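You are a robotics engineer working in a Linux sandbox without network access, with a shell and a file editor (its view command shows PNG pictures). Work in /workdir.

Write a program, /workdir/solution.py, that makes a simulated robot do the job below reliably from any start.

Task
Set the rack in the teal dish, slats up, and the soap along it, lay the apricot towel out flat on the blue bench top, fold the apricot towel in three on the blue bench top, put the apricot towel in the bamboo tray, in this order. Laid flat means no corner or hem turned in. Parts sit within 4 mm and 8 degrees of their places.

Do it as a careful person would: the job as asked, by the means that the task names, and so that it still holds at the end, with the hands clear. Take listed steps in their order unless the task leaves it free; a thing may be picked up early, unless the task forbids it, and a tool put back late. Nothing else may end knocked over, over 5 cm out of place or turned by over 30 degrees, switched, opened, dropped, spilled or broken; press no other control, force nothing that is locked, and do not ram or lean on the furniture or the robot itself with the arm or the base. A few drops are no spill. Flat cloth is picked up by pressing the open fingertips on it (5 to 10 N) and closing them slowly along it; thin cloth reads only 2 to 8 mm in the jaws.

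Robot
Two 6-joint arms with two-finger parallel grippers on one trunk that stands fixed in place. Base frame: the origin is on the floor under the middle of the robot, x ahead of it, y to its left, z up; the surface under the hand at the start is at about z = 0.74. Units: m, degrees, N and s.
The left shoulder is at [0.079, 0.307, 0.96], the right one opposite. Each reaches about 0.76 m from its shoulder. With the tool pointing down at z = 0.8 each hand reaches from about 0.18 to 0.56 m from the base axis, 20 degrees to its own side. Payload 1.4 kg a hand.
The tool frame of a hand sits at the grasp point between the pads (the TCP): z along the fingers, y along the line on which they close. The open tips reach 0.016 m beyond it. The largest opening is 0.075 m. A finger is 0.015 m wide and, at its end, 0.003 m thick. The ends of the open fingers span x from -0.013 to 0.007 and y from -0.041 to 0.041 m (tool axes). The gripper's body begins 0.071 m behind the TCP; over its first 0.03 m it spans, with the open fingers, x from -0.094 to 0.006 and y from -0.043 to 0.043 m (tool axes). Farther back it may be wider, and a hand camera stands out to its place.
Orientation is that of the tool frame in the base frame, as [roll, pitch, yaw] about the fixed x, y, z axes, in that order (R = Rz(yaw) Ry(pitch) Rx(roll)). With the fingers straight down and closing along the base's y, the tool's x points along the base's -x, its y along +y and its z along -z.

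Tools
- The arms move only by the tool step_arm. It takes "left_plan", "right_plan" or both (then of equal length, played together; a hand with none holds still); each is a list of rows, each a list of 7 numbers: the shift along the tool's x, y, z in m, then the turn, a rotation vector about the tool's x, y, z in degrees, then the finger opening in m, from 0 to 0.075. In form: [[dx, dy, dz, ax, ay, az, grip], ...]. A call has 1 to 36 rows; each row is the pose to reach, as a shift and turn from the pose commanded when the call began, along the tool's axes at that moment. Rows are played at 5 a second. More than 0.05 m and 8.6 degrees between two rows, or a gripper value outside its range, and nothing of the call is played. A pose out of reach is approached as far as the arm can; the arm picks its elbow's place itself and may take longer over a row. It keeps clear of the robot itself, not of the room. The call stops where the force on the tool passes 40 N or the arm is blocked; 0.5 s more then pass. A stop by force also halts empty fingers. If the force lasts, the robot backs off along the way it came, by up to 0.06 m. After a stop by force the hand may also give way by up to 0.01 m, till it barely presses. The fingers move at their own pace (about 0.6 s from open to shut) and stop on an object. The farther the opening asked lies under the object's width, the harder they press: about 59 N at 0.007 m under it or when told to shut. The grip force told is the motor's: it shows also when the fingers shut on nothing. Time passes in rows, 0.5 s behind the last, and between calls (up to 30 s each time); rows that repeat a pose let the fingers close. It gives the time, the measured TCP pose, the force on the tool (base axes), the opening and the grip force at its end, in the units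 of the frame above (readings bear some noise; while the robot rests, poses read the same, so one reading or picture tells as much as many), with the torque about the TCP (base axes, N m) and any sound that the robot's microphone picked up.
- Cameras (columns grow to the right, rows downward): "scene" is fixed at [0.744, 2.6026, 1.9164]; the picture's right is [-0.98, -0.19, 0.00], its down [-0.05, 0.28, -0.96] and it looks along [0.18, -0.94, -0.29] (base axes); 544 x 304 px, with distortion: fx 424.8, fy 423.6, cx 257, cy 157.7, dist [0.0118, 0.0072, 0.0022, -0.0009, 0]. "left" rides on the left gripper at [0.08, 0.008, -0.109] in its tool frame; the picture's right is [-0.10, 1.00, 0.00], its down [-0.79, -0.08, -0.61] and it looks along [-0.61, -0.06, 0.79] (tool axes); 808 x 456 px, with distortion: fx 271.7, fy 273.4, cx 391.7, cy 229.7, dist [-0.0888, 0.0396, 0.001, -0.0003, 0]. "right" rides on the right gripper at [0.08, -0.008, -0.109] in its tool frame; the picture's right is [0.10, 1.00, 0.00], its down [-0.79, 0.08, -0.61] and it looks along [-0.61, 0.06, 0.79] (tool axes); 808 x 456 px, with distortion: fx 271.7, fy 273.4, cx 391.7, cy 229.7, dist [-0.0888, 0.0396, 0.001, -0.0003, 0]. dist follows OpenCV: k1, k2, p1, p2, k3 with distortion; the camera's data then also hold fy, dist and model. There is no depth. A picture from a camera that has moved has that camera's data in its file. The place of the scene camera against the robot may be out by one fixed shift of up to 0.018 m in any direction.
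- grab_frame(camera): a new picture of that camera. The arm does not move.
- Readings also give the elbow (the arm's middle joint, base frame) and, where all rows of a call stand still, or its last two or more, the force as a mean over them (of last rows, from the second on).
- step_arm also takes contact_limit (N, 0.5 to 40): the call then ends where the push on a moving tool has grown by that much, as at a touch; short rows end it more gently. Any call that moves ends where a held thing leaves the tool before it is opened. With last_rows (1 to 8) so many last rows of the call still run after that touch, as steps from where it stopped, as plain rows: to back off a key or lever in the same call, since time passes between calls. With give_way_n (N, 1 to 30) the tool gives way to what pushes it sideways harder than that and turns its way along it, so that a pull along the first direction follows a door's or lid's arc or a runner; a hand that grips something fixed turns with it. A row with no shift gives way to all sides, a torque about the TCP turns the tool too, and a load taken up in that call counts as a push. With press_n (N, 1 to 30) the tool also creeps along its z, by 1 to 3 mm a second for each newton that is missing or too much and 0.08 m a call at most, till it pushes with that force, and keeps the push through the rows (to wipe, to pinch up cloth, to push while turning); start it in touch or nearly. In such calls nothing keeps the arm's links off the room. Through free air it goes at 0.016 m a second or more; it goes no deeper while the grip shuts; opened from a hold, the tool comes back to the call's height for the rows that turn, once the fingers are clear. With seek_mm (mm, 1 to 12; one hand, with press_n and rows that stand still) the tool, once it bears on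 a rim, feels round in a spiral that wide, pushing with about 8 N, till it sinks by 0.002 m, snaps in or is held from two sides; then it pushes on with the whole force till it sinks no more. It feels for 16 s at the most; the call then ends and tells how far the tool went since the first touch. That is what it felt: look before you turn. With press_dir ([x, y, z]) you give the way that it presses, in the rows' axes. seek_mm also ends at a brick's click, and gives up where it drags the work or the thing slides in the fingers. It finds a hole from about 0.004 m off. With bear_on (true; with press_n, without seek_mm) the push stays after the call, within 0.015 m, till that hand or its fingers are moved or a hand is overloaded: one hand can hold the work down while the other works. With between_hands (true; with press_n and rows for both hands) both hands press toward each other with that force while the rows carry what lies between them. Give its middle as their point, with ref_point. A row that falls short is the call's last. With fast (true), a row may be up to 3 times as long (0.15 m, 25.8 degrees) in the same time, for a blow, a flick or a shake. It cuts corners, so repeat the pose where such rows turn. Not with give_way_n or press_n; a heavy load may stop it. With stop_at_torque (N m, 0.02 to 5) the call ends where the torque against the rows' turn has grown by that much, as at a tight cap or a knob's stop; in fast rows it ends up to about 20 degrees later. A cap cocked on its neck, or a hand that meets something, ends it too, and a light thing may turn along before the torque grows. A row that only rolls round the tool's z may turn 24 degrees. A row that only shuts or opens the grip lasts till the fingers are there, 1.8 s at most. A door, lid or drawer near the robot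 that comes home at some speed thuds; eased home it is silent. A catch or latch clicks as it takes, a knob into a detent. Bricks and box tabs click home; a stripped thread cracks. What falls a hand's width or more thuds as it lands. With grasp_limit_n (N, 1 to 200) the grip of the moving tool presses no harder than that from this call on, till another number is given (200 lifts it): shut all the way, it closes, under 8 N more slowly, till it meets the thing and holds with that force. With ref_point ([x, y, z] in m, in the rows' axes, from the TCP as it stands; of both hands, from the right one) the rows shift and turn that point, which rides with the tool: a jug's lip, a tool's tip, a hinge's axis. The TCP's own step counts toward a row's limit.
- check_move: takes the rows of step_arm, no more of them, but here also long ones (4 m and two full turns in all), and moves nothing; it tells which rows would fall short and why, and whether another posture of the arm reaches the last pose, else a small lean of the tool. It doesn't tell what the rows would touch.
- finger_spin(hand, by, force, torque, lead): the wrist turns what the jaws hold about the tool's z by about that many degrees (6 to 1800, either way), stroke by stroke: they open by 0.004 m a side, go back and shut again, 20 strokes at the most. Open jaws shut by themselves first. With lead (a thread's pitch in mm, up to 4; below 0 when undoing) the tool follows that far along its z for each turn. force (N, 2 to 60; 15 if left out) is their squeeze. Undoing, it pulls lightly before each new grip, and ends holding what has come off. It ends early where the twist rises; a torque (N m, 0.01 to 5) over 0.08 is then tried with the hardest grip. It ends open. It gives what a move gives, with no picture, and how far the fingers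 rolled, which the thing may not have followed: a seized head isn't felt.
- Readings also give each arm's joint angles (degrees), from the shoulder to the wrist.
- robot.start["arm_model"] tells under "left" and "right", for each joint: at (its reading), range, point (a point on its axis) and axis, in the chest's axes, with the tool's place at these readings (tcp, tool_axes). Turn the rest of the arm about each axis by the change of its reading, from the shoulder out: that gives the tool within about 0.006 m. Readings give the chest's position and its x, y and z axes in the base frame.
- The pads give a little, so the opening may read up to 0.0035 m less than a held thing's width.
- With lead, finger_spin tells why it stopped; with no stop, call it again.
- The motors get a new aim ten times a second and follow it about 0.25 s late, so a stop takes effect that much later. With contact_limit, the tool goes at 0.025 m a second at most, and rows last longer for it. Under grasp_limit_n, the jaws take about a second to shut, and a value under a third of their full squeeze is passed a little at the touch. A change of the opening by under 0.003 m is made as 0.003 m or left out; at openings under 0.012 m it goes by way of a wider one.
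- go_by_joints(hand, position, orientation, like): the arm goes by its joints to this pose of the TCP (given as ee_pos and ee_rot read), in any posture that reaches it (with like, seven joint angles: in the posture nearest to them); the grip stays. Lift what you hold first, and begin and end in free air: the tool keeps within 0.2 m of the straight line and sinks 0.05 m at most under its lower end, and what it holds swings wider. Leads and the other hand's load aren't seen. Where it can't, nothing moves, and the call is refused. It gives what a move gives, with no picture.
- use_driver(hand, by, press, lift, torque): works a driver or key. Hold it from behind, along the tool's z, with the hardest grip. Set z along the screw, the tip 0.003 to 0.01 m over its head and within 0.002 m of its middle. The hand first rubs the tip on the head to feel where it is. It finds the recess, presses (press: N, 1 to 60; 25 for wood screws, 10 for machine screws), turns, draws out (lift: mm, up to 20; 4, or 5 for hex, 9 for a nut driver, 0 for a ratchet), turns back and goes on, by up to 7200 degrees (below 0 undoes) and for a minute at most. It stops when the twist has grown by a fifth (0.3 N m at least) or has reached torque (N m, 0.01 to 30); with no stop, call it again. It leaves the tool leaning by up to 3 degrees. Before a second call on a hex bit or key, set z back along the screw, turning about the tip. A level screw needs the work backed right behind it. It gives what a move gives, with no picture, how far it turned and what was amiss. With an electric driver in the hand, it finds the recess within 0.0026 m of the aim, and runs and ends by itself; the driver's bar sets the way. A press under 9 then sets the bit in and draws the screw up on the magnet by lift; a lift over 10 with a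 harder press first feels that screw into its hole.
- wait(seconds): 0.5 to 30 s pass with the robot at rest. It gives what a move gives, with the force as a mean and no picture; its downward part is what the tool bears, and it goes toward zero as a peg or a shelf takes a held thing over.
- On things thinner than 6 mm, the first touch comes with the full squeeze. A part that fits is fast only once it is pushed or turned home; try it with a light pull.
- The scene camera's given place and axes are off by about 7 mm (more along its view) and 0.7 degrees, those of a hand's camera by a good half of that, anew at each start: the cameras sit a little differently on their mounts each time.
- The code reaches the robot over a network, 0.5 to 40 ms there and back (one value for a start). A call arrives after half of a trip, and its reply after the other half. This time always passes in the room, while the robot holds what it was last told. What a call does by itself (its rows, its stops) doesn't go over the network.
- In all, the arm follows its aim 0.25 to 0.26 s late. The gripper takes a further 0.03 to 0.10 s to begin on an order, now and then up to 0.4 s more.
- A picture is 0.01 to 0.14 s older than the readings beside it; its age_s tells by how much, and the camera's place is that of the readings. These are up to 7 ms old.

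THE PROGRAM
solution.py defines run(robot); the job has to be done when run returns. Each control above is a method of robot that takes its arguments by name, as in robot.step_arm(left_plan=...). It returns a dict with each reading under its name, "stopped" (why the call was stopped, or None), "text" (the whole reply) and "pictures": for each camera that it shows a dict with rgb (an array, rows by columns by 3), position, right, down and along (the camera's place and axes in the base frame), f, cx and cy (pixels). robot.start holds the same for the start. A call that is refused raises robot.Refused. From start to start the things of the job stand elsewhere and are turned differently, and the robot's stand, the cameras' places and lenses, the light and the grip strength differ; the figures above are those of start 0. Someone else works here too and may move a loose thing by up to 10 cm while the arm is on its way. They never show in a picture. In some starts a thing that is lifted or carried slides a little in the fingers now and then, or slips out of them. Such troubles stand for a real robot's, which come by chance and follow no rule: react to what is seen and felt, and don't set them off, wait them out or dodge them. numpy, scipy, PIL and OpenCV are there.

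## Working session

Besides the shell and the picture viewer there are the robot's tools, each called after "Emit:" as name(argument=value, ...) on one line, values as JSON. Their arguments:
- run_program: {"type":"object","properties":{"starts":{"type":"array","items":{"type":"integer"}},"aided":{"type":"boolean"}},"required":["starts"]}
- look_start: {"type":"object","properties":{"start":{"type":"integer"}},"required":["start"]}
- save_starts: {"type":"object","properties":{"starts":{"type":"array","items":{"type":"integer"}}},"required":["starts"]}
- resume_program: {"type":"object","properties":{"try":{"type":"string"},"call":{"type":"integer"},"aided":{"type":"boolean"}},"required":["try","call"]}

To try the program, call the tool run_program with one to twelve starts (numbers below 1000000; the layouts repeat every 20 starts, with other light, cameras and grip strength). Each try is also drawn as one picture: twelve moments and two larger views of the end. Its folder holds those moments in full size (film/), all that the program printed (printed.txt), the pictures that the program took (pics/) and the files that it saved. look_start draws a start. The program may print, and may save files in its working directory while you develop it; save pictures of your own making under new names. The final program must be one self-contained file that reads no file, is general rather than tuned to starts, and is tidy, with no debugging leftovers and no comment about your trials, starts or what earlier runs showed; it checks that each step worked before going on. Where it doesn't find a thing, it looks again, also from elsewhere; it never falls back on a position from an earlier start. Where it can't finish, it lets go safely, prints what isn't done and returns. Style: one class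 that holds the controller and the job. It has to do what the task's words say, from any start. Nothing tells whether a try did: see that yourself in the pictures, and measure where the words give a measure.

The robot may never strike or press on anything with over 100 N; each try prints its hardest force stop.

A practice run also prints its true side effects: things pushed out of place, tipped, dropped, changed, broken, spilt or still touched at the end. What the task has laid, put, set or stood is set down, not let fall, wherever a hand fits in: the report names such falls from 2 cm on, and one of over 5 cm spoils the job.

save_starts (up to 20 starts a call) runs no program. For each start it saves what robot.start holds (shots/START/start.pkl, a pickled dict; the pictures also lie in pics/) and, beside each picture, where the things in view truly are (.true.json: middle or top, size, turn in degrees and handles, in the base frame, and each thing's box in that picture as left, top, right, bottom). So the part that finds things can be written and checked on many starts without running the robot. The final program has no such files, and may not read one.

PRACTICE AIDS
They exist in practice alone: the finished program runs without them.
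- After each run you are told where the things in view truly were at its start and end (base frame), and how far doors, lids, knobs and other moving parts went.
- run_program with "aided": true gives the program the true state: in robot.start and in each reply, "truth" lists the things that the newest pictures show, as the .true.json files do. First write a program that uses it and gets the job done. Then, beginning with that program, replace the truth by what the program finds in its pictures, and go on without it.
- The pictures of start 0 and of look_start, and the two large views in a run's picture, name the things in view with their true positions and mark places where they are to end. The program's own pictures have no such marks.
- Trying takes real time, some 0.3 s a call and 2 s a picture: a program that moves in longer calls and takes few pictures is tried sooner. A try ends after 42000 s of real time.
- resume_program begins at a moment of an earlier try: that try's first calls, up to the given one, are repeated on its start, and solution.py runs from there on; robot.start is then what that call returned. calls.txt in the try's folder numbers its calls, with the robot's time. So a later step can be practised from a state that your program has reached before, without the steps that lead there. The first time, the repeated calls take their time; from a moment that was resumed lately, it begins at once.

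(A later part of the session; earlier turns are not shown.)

View /tmp/z.png

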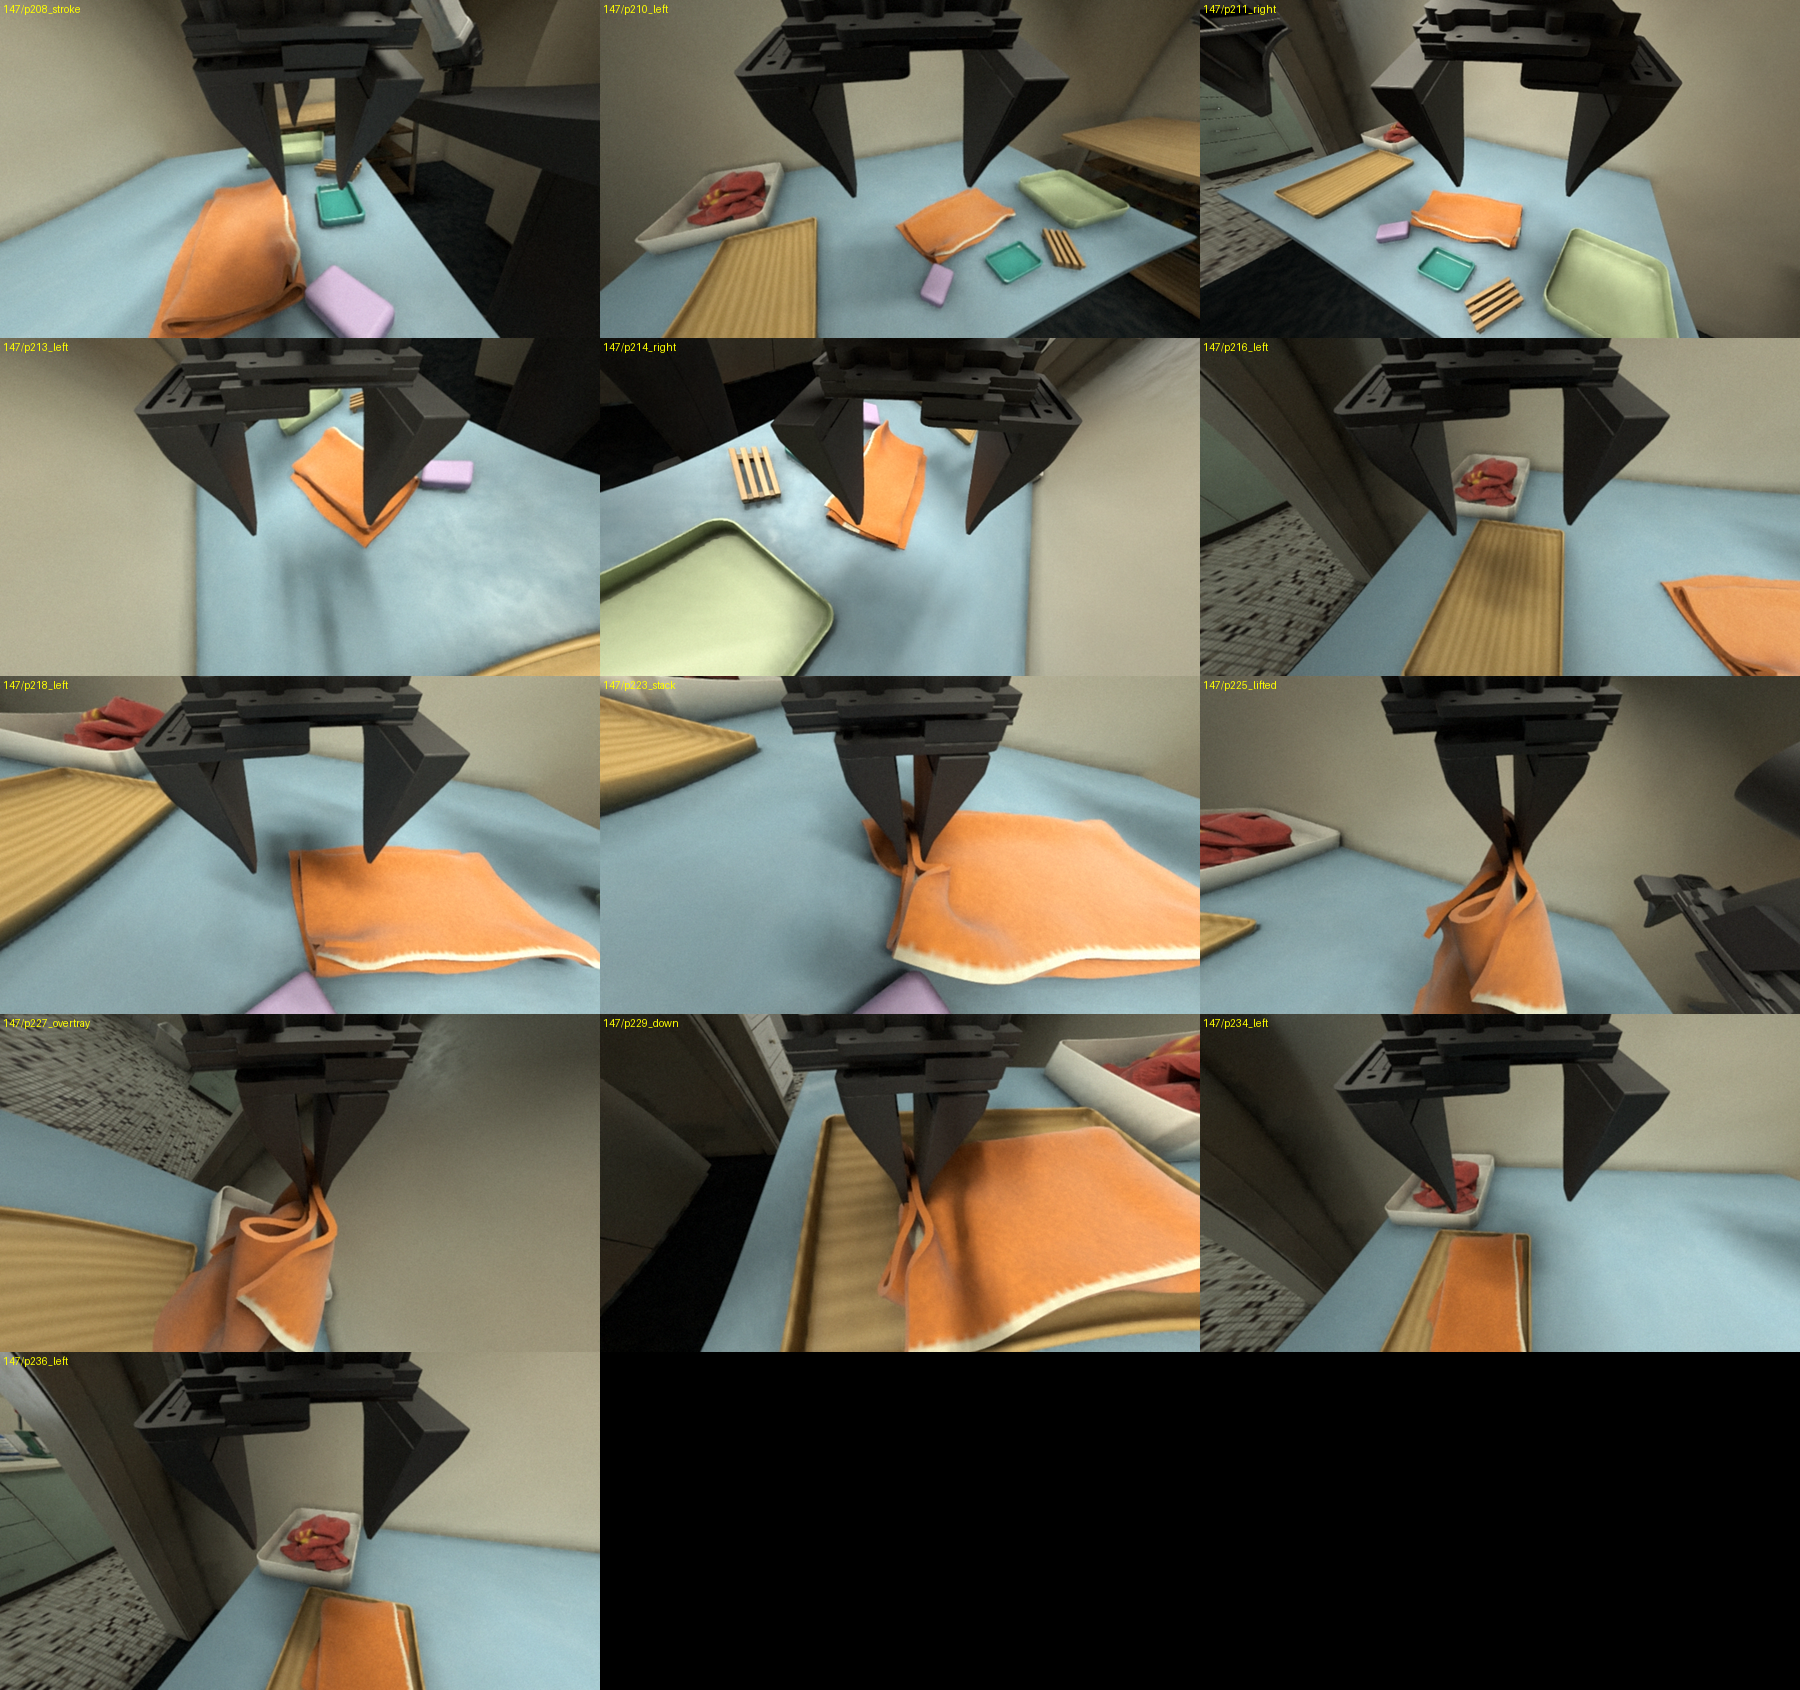

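```bash
cd /workdir/dev; wc -l part*.py; cat part0_head.py part8_job.py part9_tail.py; cat build.sh; cat harness.py g_common.py; cat /tmp/m.py
```

```text
  145 part0_head.py
  177 part1_motion.py
  386 part2_vision.py
  233 part3_parts.py
  220 part4_cloth.py
  119 part5_clothsight.py
  285 part6_spread.py
  163 part7_fold.py
   18 part8_job.py
    3 part9_tail.py
 1749 total
"""Soap dish and guest towel job for a robot with two soft arms and hand cameras.

The arms' readings are some degrees and millimetres off, so every picture is also used to
refine a model of each arm and its camera against the bench's edges and the things on it.
All poses in the job are true poses in the base frame; the model turns them into readings.
"""
from types import SimpleNamespace

import cv2
import numpy as np
from scipy.linalg import block_diag
from scipy.spatial.transform import Rotation

HANDS = ("left", "right")
SIDE = {"left": 1, "right": -1}
OTHER = {"left": "right", "right": "left"}

# The robot (m, degrees).
SHOULDER = {hand: np.array([0.06, 0.3 * SIDE[hand], 0.96]) for hand in HANDS}
UPPER_ARM, FOREARM, WRIST_DROP, SHOULDER_OUT = 0.264, (0.245, 0.06), 0.074, 0.02
WRIST_TO_TCP = np.array([-0.044, 0.0, -0.1663])
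JOINT_LOW = np.array([-148.0, -88.0, 2.0, -88.0, 2.0, -118.0])
JOINT_HIGH = np.array([173.0, 118.0, 175.0, 88.0, 178.0, 118.0])
FRICTION = np.array([0.26, 0.72, 0.35, 0.2, 0.42, 0.31])  # how far each joint trails its aim
FULL_STRETCH = 0.512
DOWN = np.diag([-1.0, 1.0, -1.0])
TIP = np.array([-0.002, 0.0, 0.016])  # middle of the fingertips in the tool frame
FINGER = np.array([[0.007, 0.0, 0.016], [-0.013, 0.0, 0.016], [-0.06, 0.0, -0.06], [0.007, 0.03, -0.06]])
CAMERA_BODY = np.array([0.087, 0.0, -0.118])
OPEN = 0.075

# The things: length, width, height (m).
TOP = 0.74
SIZE = {"bench": (0.69, 1.186, 0.036), "dish": (0.104, 0.064, 0.016), "rack": (0.09, 0.05, 0.022),
        "soap": (0.07, 0.044, 0.024), "tray": (0.329, 0.209, 0.02), "basket": (0.2, 0.2, 0.035)}
TOWEL = (0.45, 0.26)
CELL = 0.002  # the grain of charts of the bench
STANDING = {"dish": 0.052, "tray": 0.02, "basket": 0.036}  # heights of what the towel has to keep off
HANG = {hand: np.array([0.52, 0.03 * SIDE[hand]]) for hand in HANDS}  # where each hand lets the towel hang
HANG_HEIGHT = 0.635
SIDEWAYS = {hand: -98.0 * SIDE[hand] for hand in HANDS}  # the roll at which cloth leaves the jaws toward the other hand
GRASP_HEIGHT, CARRY_HEIGHT = 0.0135, 0.042  # fingertips over a part's underside; a carried part over the bench
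SEAT = {"rack": 0.004, "soap": 0.026}  # height of each part's underside when it is in its place

# What is estimated: for each arm six joint offsets (degrees), the camera's shift (mm) and turn
# (degrees) on its mount, its lens scale (%) and centre (px); for each thing x, y (mm) and turn.
SLOT = {"left": slice(0, 15), "right": slice(15, 30), "bench": slice(30, 33), "dish": slice(33, 36),
        "tray": slice(36, 39), "rack": slice(39, 42), "soap": slice(42, 45), "basket": slice(45, 48)}
SLOTS = 48
ARM_SPREAD = [0.9, 0.9, 0.9, 2.4, 1.5, 1.3, 2.8, 2.8, 2.8, 0.3, 0.3, 0.3, 1.2, 2.0, 2.0]
EDGE_NOISE = {"bench": 8.0, "tray": 8.0, "basket": 12.0, "dish": 3.5, "rack": 3.5, "soap": 3.5}  # px
JOINT_PLAY = np.array([0.2, 0.2, 0.2, 0.45, 0.5, 0.45])


def rot(axis, degrees):
    """Rotation matrix about the base's x (0), y (1) or z (2)."""
    c, s = np.cos(np.radians(degrees)), np.sin(np.radians(degrees))
    i, j = (axis + 1) % 3, (axis + 2) % 3
    m = np.eye(3)
    m[i, i], m[i, j], m[j, i], m[j, j] = c, -s, s, c
    return m


def turn(vector):
    """Rotation matrix of a rotation vector in degrees."""
    return cv2.Rodrigues(np.radians(np.asarray(vector, float)))[0]


def turn_of(matrix):
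    """Rotation vector in degrees of a rotation matrix."""
    return Rotation.from_matrix(matrix).as_rotvec(degrees=True)


def unit(v):
    return np.asarray(v, float) / (np.linalg.norm(v) + 1e-12)


def heading(v):
    return float(np.degrees(np.arctan2(v[1], v[0])))


def wrap(degrees, period=360.0):
    return (degrees + period / 2) % period - period / 2


def at(point, height):
    """The point's x and y at a height over the bench top."""
    return np.array([point[0], point[1], TOP + height])


def facing(yaw, tilt=0.0, toward=None):
    """Tool orientation: camera looking along yaw, fingers leaning by tilt toward a heading."""
    toward = yaw if toward is None else toward
    return rot(2, toward) @ rot(1, -tilt) @ rot(2, yaw - toward) @ DOWN


def rounded(length, width, radius, z):
    """Points round a rectangle with rounded corners."""
    a = np.radians(np.arange(4)[:, None] * 90 + np.arange(0, 91, 30))
    x = np.array([[1], [-1], [-1], [1]]) * (length / 2 - radius) + radius * np.cos(a)
    y = np.array([[1], [1], [-1], [-1]]) * (width / 2 - radius) + radius * np.sin(a)
    return np.c_[x.ravel(), y.ravel(), np.full(x.size, z)]


def block(length, width, low, high):
    return np.array([[i * length / 2, j * width / 2, z] for i in (-1, 1) for j in (-1, 1) for z in (low, high)])


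# Points that span each thing's outline, from the middle of its underside (the bench: of its top).
SHAPE = {
    "bench": block(*SIZE["bench"][:2], -SIZE["bench"][2], 0.0),
    "dish": np.vstack([rounded(0.1041, 0.0641, 0.01, 0.014), rounded(0.1019, 0.0606, 0.0085, 0.0034)]),
    "rack": np.vstack([block(0.0892, 0.0496, 0.017, 0.022), block(0.077, 0.042, 0.0, 0.017)]),
    "soap": np.vstack([rounded(0.0696 - 2 * k, 0.0438 - 2 * k, 0.0074 - k, z) for k, dz in
                       ((0.0, 0.007), (0.001, 0.0035), (0.0035, 0.001), (0.0065, 0.0)) for z in (dz, 0.024 - dz)]),
    "basket": np.vstack([rounded(0.2, 0.2, 0.016, z) for z in (0.0, 0.035)]),
    "tray": np.vstack([rounded(0.329, 0.209, 0.012, 0.02), rounded(0.321, 0.201, 0.012, 0.0)]),
}


class BenchJob:
    """The controller, the vision and the job."""
    END, HEM = (0.012, 9, 0.06, 0.004), True

    def __init__(self, robot):
        self.robot = robot
        self.reading = dict(robot.start)
        self.grip = {hand: OPEN for hand in HANDS}
        self.mount = {}
        for hand in HANDS:
            picture = robot.start["pictures"][hand]
            place, axes = self.read_pose(hand)
            self.mount[hand] = (axes.T @ (picture["position"] - place), axes.T @ self.picture_axes(picture))
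        self.state = np.zeros(SLOTS)
        self.covariance = np.diag(np.r_[ARM_SPREAD, ARM_SPREAD, [100.0, 100.0, 0.1], [300.0, 300.0, 90.0] * 5] ** 2)
        self.play = {hand: np.zeros(6) for hand in HANDS}
        self.lead = {hand: np.zeros(6) for hand in HANDS}
        self.bench_colour = {}
        self.found, self.tips_known = set(), set()
        self.on_bench = {"dish", "tray", "basket", "rack", "soap"}
        self.rack_offset = np.zeros(3)
        self.hold = dict.fromkeys(HANDS)  # the towel "anywhere", or a corner that was taken "hanging" or lying "flat"
        self.clamp = dict.fromkeys(HANDS)  # the tool's axes in those of a corner that was taken flat
        self.done = []


    # ------------------------------------------------------------------ the job

    def towel_job(self):
        """Lay the towel out, fold it and put it in the tray; from the start again if it comes apart."""
        if "tray" not in self.found:
            self.find("tray", "left")
        for _ in range(5):
            del self.done[2:]
            towel = self.spread_out()
            self.done.append("flat")
            towel = self.fold(towel)
            if towel:
                self.done.append("folded")
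                if self.put_in_tray(towel):
                    self.done.append("in the tray")
                    return
        raise RuntimeError("the towel kept coming apart")

def run(robot):
    BenchJob(robot).run()
#!/bin/bash
# build.sh [harness main file]  -> ../solution.py ; always writes core.py
cd /workdir/dev
cat part[0-9]*.py > core.py
if [ -n "$1" ]; then cat core.py harness.py $1 > ../solution.py; else cp core.py ../solution.py; fi
python3 -c "import ast;ast.parse(open('/workdir/solution.py').read())"


# ======================= development harness (not part of the final program) =======================
import re, os, sys, pickle, time, traceback
sys.path.insert(0, '/workdir/dev')
import overlay
np.set_printoptions(precision=3, suppress=True, linewidth=200)
START = int(os.getcwd().split('start')[-1]) if 'start' in os.getcwd() else 0
LOG = open('log.txt', 'w', buffering=1)
def log(*a): print(*a, file=LOG)
class Spy:
    def __init__(s, robot, n=0):
        s.r = robot; s.start = robot.start; s.Refused = robot.Refused; s.n = n; s.job = None; s.truth = {}; s.t0 = time.time(); s.time = 0
        for t in robot.start.get('truth', []): s.truth[t['name']] = t
    def __getattr__(s, name):
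        f = getattr(s.r, name)
        def g(**k):
            s.save(); r = f(**k); s.n += 1; s.time = r.get('time_s', s.time)
            for t in r.get('truth', []): s.truth[t['name']] = t
            who = '<'.join(fr.name for fr in traceback.extract_stack()[-2:-7:-1] if fr.name not in ('step', 'follow', 'look', 'run', 'main', '<module>'))
            if name == 'step_arm':
                hs = [h for h in HANDS if h + '_plan' in k]; s.job.reading.update(r)
                log(s.n, '%.1f' % s.time, who, len(k[hs[0] + '_plan']), *[f"{h[0].upper()}{(s.job.tip(h) - [0, 0, TOP]).round(3)} w{r[h + '_gripper_width']:.4f} F{r[h + '_wrist_force']}" for h in hs], (r['stopped'] or '')[:90], *[x[:200] for x in r['text'].splitlines() if re.search('short|reach|clear of|itself', x)][:1])
            return r
        return g
    def save(s):
        d = {k: v for k, v in s.job.__dict__.items() if k != 'robot'}
        d['reading'] = {k: v for k, v in d['reading'].items() if k not in ('pictures', 'text')}
        os.makedirs('st', exist_ok=True); pickle.dump(d, open(f'st/{s.n}.pkl', 'wb'))
class Dev(BenchJob):
    def look(s, hand):
        before = {k: pickle.loads(pickle.dumps(v)) for k, v in s.__dict__.items() if k not in ('robot', 'reading')}
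        before['reading'] = {k: v for k, v in s.reading.items() if k not in ('pictures', 'text')}
        v = super().look(hand); n = s.robot.n
        pickle.dump(dict(pic=v.picture, cam=hand, job=before, truth=dict(s.robot.truth)), open(f'p{n:03d}_{hand}.pkl', 'wb'))
        t = s.towel_truth()
        log(n, 'look', hand, sorted(v.seen - {'bench'}))
        return v
    def report(s, tag, name, pose):
        d = s.thing('dish'); e = pose[0] + pose[1][:, 2] * SIZE[name][2] / 2 - d[0] - [0, 0, .008]
        log('   ', tag, name, 'est', (e * 1e3).round(1), round(wrap(heading(pose[1][:, 0]) - heading(d[1][:, 0]), 180), 1), round(np.degrees(np.arccos(min(1, pose[1][2, 2])))), 'true', s.true_off(name, 'dish'))
    def held_pose(s, v, name, held):
        h = super().held_pose(v, name, held); s.report('held' if h is not held else 'NOT SEEN held', name, (v.tool[0] + v.tool[1] @ h[0], v.tool[1] @ h[1])); return h
    def part_seen(s, v, name):
        p = super().part_seen(v, name)
        if p is not None and np.linalg.norm(p[0] - s.thing('dish')[0]) < .05: s.report('seen', name, p)
        return p
    def shift(s):
        return np.r_[s.thing('dish')[0][:2] - s.robot.truth['teal soap dish']['centre'][:2], 0]
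    def corners(s): return np.array(s.towel_truth()['own_corners']) + s.shift()
    def say(s, tag):
        t = s.towel_truth(); log('  ##', tag, t['own_corners'], t['lies_open'], t['top_z'])
    def note(s, tag, *x):
        K = s.corners() - [0, 0, TOP]; t = s.towel_truth()
        def nm(p): d = np.linalg.norm(K + [0, 0, TOP] - p, axis=1); return 'ABCD'[d.argmin()] + '%d' % (d.min() * 1e3)
        if tag in ('corners', 'again'): log('  ##', tag, [(c[0][:2].round(3).tolist(), round(c[1]), round(float(c[2]), 3), nm(c[0])) for c in x[0]])
        elif tag[:7] == 'inspect':
            w = x[0]; d = lambda a, b: int(np.linalg.norm(K[a] - K[b]) * 1e3)
            log('  ##', tag, s.robot.n, w and 'mid %s yaw %d span %.3f depth %.3f ext %s area %.4f diag %.3f flat %s' % (w.middle[:2].round(3), heading(w.ahead), w.span, w.depth, w.extent.round(3), w.area, w.diagonal, s.lies_flat(w)),
                'TRUE', t['lies_open'], 'top', int((t['top_z'] - TOP) * 1e3), 'diag', d(0, 2), d(1, 3), (K * 1e3).round().astype(int).tolist(), {k: v for k, v in t.items() if k not in ('name', 'centre', 'corners', 'own_corners', 'top_z', 'lies_open', 'box')} or '')
        elif tag == 'fresh': log('  ##', tag, (x[0] - [0, 0, TOP]).round(3), nm(x[0]), *x[1:])
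        else: log('  ##', tag, s.robot.n, *x, *[h[0].upper() + nm(s.tip(h)) for h in HANDS if s.has_cloth(h)], (K * 1e3).round().astype(int).tolist(), *(['box', ((np.array(t['corners']) + s.shift())[:, :2] * 1e3).round().astype(int).tolist(), 'top', int((t['top_z'] - TOP) * 1e3)] if tag in ('stroke', 'down') else []), t['lies_open'])
        if tag == 'round' and s.robot.time > s.LIMIT: raise RuntimeError('time')
        for h in s.SNAP.get(tag, ()):
            pic = s.robot.grab_frame(camera=h)['pictures'][h]; pickle.dump(dict(pic=pic), open(f'p{s.robot.n:03d}_{tag.replace(" ", "")}.pkl', 'wb'))
    LIMIT, SNAP = 1e9, {}
    def towel_truth(s): return s.robot.truth.get('apricot towel')
    def true_off(s, a, b):
        T = s.robot.truth; N = dict(dish='teal soap dish', rack='slatted soap rack', soap='lavender guest soap')
        if N[a] not in T or N[b] not in T: return None
        A, B = T[N[a]], T[N[b]]
        return '%s %d %d' % (((np.array(A['centre']) - B['centre']) * 1e3).round().astype(int), wrap(A['yaw'] - B['yaw'], 180), A['tilt'])
def begin(robot, resume=None):
    """resume=(try, call): take the job's state from that try"""
    spy = Spy(robot, resume[1] if resume else 0)
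    if resume:
        J = Dev.__new__(Dev); J.__dict__.update(pickle.load(open(f'/workdir/runs/{resume[0]}/st/{resume[1]}.pkl', 'rb'))); J.robot = spy
    else:
        J = Dev(spy)
    spy.job = J
    return J
def done(J):
    J.robot.save(); t=J.towel_truth(); print(J.robot.n,'w',J.width('left'),J.width('right'),'sim',J.robot.time,'real', round(time.time() - J.robot.t0))
def grab(J,h,pt,along=None,op=0.05,force=7,pile=.008):
    o=J.pinch_pose(h,at(pt,0),along); log('  pinch pose',h,pt,along,o and (round(heading(o[1][:,1])-90),round(np.degrees(np.arccos(-o[1][2,2])))))
    if o is None: raise RuntimeError('no pinch pose')
    p,R=o
    J.rise([h],0.09); J.follow({h:[(p+[0,0,.09],R,op),(p+[0,0,.05],R,op)]},hold=1); J.look(h)
    ok=J.pinch(h,p,R,op,force,pile); J.look(h); J.say('pinched %s %.4f'%(ok,J.width(h))); return ok
def prep(J):
    J.survey(); J.park(['left'])
    if 'basket' not in J.found: J.find('basket','right')
    if 'tray' not in J.found: J.find('tray','left')
def near(J,h):
    K=J.corners(); d=np.linalg.norm(K-J.tip(h),axis=1); return 'ABCD'[d.argmin()]+' %.3f'%d.min()
def main(J):
    J.let_go(HANDS,0.05); J.note('flat'); STANDING["rack"]=0.0; site=J.site(); J.site=site.copy
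    t=J.find_towel()
    f=J.fold(t); log('FOLDED',f is not None)
    if f is None: return
    log('TRAY',J.put_in_tray(f))
def run(robot):
    J = begin(robot,('021_start147',160))
    for k in ('FOLD','ROLL','END','LIMIT','ROUNDS'): J.__dict__.pop(k,None)
    J.SNAP={k:['left'] for k in ('end','stroke','stack','lifted','over tray','down')}; J.clamp=dict.fromkeys(HANDS); J.hold=dict.fromkeys(HANDS,'flat')
    try: main(J)
    except Exception: print(traceback.format_exc()[-600:])
    done(J)
```

```bash
cd /workdir/dev; cat part7_fold.py
```

```text
    # ------------------------------------------------------------------ folding

    def end_corners(self, towel, hand, pull=0.0):
        """The near and the far corner of the flat towel's end on a hand's side, once the near one is pulled toward the robot."""
        swing = rot(2, SIDE[hand] * np.degrees(pull / 0.38))
        near, far = (towel.corners[i, SIDE[hand]] for i in (-1, 1))
        return [(near - pull * towel.ahead + swing @ (place - near), heading(swing @ (-i * towel.ahead - SIDE[hand] * towel.across)), 0.1)
                for place, i in ((near, -1), (far, 1))]

    def pull_for(self, towel, hand):
        """How far an end has to be pulled by the other hand till the hand on its side reaches its far corner; None if it can't."""
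        hem = heading(towel.ahead)
        for pull in np.arange(0.0, 0.115, 0.01):
            near, far = self.end_corners(towel, hand, pull)
            if not self.corner_pose(OTHER[hand], near, hem):
                return None
            if self.corner_pose(hand, far, hem):
                return pull
        return None

    def pull_corner(self, hand, point):
        """Draw a held corner to a point, as low as can be with the wrist out of the other arm's way."""
        poses = ((at(point, height), facing(yaw * SIDE[hand], tilt))
                 for height in (0.02, 0.035, 0.05, 0.065, 0.08) for tilt in (48, 42) for yaw in (-40, -30, -50, -70))
        tip, axes = next((pose for pose in poses if self.can_be(hand, pose[0] - pose[1] @ TIP, pose[1])), (point, self.pose(hand)[1]))
        self.rise([hand], tip[2] - TOP)
        self.move(hand, tip - axes @ TIP, axes, pace=0.012, hold=1)

    def take_end(self, towel):
        """Pinch up both corners of one end of the flat towel; gives the hand that has the far one, or None."""
        pulls = {hand: self.pull_for(towel, hand) for hand in HANDS}
        hand = min((hand for hand in HANDS if pulls[hand] is not None), key=pulls.get, default=None)
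        self.note("pulls", pulls)
        if hand is None:
            return None
        puller, hem = OTHER[hand], heading(towel.ahead)
        near, far = self.end_corners(towel, hand)
        self.move(hand, *self.air_pose(hand, at(far[0] - 0.08 * towel.ahead + 0.14 * SIDE[hand] * towel.across, 0.16), 30), OPEN)
        if not self.take_corner(puller, [near], near[0], 0.01, hem):
            return None
        start = self.tip(puller)
        for pull in max(0.0, pulls[hand] - 0.02) + np.arange(0.0, 0.05, 0.015):
            self.pull_corner(puller, start - pull * towel.ahead)
            far = self.end_corners(towel, hand, pull + 0.015)[1]
            seen = [c for c in self.corners_in(self.chart([self.look(hand)]), 0.5) if np.linalg.norm(c[0] - far[0]) < 0.06]
            self.note("corners", seen)
            far = seen[0] if seen else far
            if self.corner_pose(hand, (far[0] + 0.004 * towel.ahead, *far[1:]), hem):
                break
        return hand if self.has_cloth(puller) and self.take_corner(hand, [far], far[0], 0.01, hem) else None

    def fold(self, towel):
        """Lift the flat towel by one end and lower it to and fro, so that it lies in three layers; gives its measures, or None."""
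        hand = self.take_end(towel)
        if hand is None:
            return None
        side, half = SIDE[hand], min(self.apart() / 2, TOWEL[1] / 2 - 0.02)
        start, skew = (self.tip("left") + self.tip("right")) / 2, -15.0 * side
        stack = self.free_spot((TOWEL[0] / 3 + 0.02, TOWEL[1] + 0.02), skew, (0.56, -0.02 * side))
        ahead = rot(2, skew)[:, 0]
        peeled = at(start + [0.02, -0.1 * side, 0.0], 0.28)
        self.note("end", round(half, 3), stack)
        legs = (([at(start, 0.07), at(start + [0.015, -0.025 * side, 0.0], 0.11)], -84 * side, 0.11),
                ([peeled], -65 * side, 0.13),
                ([at((peeled + stack) / 2, 0.43)], -45 * side, 0.13),
                ([at(stack + 0.02 * ahead, 0.48)], skew, 0.11),
                ([at(stack + 0.07 * ahead, 0.455)], skew, 0.08),
                ([at(stack + 0.07 * ahead, 0.435), at(stack - 0.073 * ahead, 0.305)], skew, 0.09),
                ([at(stack + 0.067 * ahead, 0.16)], skew, 0.09),
                ([at(stack - 0.05 * ahead, 0.045), at(stack - 0.062 * ahead, 0.028)], skew, 0.09))
        for middles, askew, speed in legs:
            attitudes = {h: self.edge_attitude(h, middles[-1] + half * SIDE[h] * rot(2, askew)[:, 1], askew) for h in HANDS}
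            if abs(askew) > 60:
                attitudes[OTHER[hand]] = 50, 10 * side, 0  # keeps the wrist that reaches across from the other arm
            if not self.lead_edge(middles, attitudes, speed, half, askew):
                return None
            self.note("stroke")
        self.let_go(HANDS, 0.035)
        self.note("stroke")
        towel = self.inspect(stack, TOWEL[0] / 3, 0.012)
        return towel if self.is_folded(towel) else None

    @staticmethod
    def is_folded(towel):
        """Whether the towel's outline is a neat rectangle of its width by a third of its length."""
        if towel is None:
            return False
        short, long = sorted((towel.span, towel.depth))
        return abs(short - TOWEL[0] / 3) < 0.04 and abs(long - TOWEL[1]) < 0.035 and towel.area > 0.85 * short * long

    # ------------------------------------------------------------------ into the tray

    def end_pose(self, towel, end):
        """The left hand's TCP pose for taking an end of the folded towel, with one finger on it and one beside it."""
        inset, lean, opening, _ = self.END
        tip = at(end - inset * towel.across, opening / 2 * np.sin(np.radians(lean)))
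        pose = self.pinch_pose("left", tip, heading(towel.across))
        if pose is None:
            return None
        axes = turn(-lean * towel.ahead) @ pose[1]
        return tip - axes @ TIP, axes

    def take_stack(self, towel):
        """Pinch all three layers of the folded towel at its left end."""
        hand, end = "left", towel.middle + towel.across * towel.span / 2
        pose = self.end_pose(towel, end)
        self.make_room(OTHER[hand])
        end = pose and self.edge_near(self.hover(hand, pose[0] + [0, 0, 0.02], pose[1]), end, towel.across)
        pose = None if end is None else self.end_pose(towel, end)
        if pose is not None and self.pinch(hand, *pose, self.END[2], 9, pile=0.03) and self.width(hand) > self.END[3]:
            return True
        self.note("thin", self.width(hand))
        self.let_go([hand])
        return False

    def put_in_tray(self, towel):
        """Carry the folded towel by one end and lay it in the tray; tells whether it lies there."""
        hand = "left"
        self.views_of({hand: self.thing("tray")[0]}, 0.1, 0.25, 15)
        for _ in range(3):
            if self.take_stack(towel):
                break
            towel = self.inspect(towel.middle, TOWEL[0] / 3, 0.012)
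            if not self.is_folded(towel):
                return False
        else:
            return False
        self.note("stack", self.width(hand))
        self.hold[hand] = "anywhere"
        start = self.tip(hand)
        place, axes = self.thing("tray")
        along = axes[:, 0] * np.sign(axes[0, 0])
        yaw = wrap(heading(self.pose(hand)[1][:, 1]) - 90)

        def carry(points, yaw, speed):
            roll = np.clip(yaw - heading(points[-1] - SHOULDER[hand]), -104, 104)
            self.sweep({hand: points}, {hand: (0, roll, 0)}, speed)
            return self.has_cloth(hand)

        def over_tray(ahead, height):
            return at(place + (ahead - TOWEL[1] / 2) * along, height)

        lift = [at(start - aside * towel.across, height) for aside, height in ((0.0, 0.05), (0.05, 0.18), (0.11, 0.31))]
        lower = [over_tray(*step) for step in ((0.26, 0.26), (0.23, 0.21), (0.14, 0.14), (0.06, 0.07), (0.02, 0.04), (0.02, 0.024))]
        turned = yaw + heading(along) + 90 - heading(towel.ahead)
        for tag, points, angle, speed in (("lifted", lift, yaw, 0.1), ("over tray", [over_tray(0.26, 0.31)], turned, 0.1), ("down", lower, turned, 0.08)):
            if not carry(points, angle, speed):
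                return False
            self.note(tag)
        self.set_grip([hand], 0.03, 3)
        self.hold[hand] = None
        self.follow({hand: [(self.pose(hand)[0] + shift, None, None) for shift in ([0, 0, 0.01] - 0.008 * along, [0, 0, 0.06] - 0.03 * along)]},
                    pace=0.012)
        return self.in_tray()

    def in_tray(self):
        """Whether the towel lies folded inside the tray."""
        place = self.thing("tray")[0]
        views = [view for aside in (-0.06, 0.06) for view in self.views_of({"left": place + [0.03, aside, 0]}, 0.06, 0.27, 5)]
        towel = self.measure(self.chart(views, 0.018))
        self.note("inspect", towel)
        return self.is_folded(towel) and all(self.distance("tray", c) < 0.008 for c in towel.corners.values())
```

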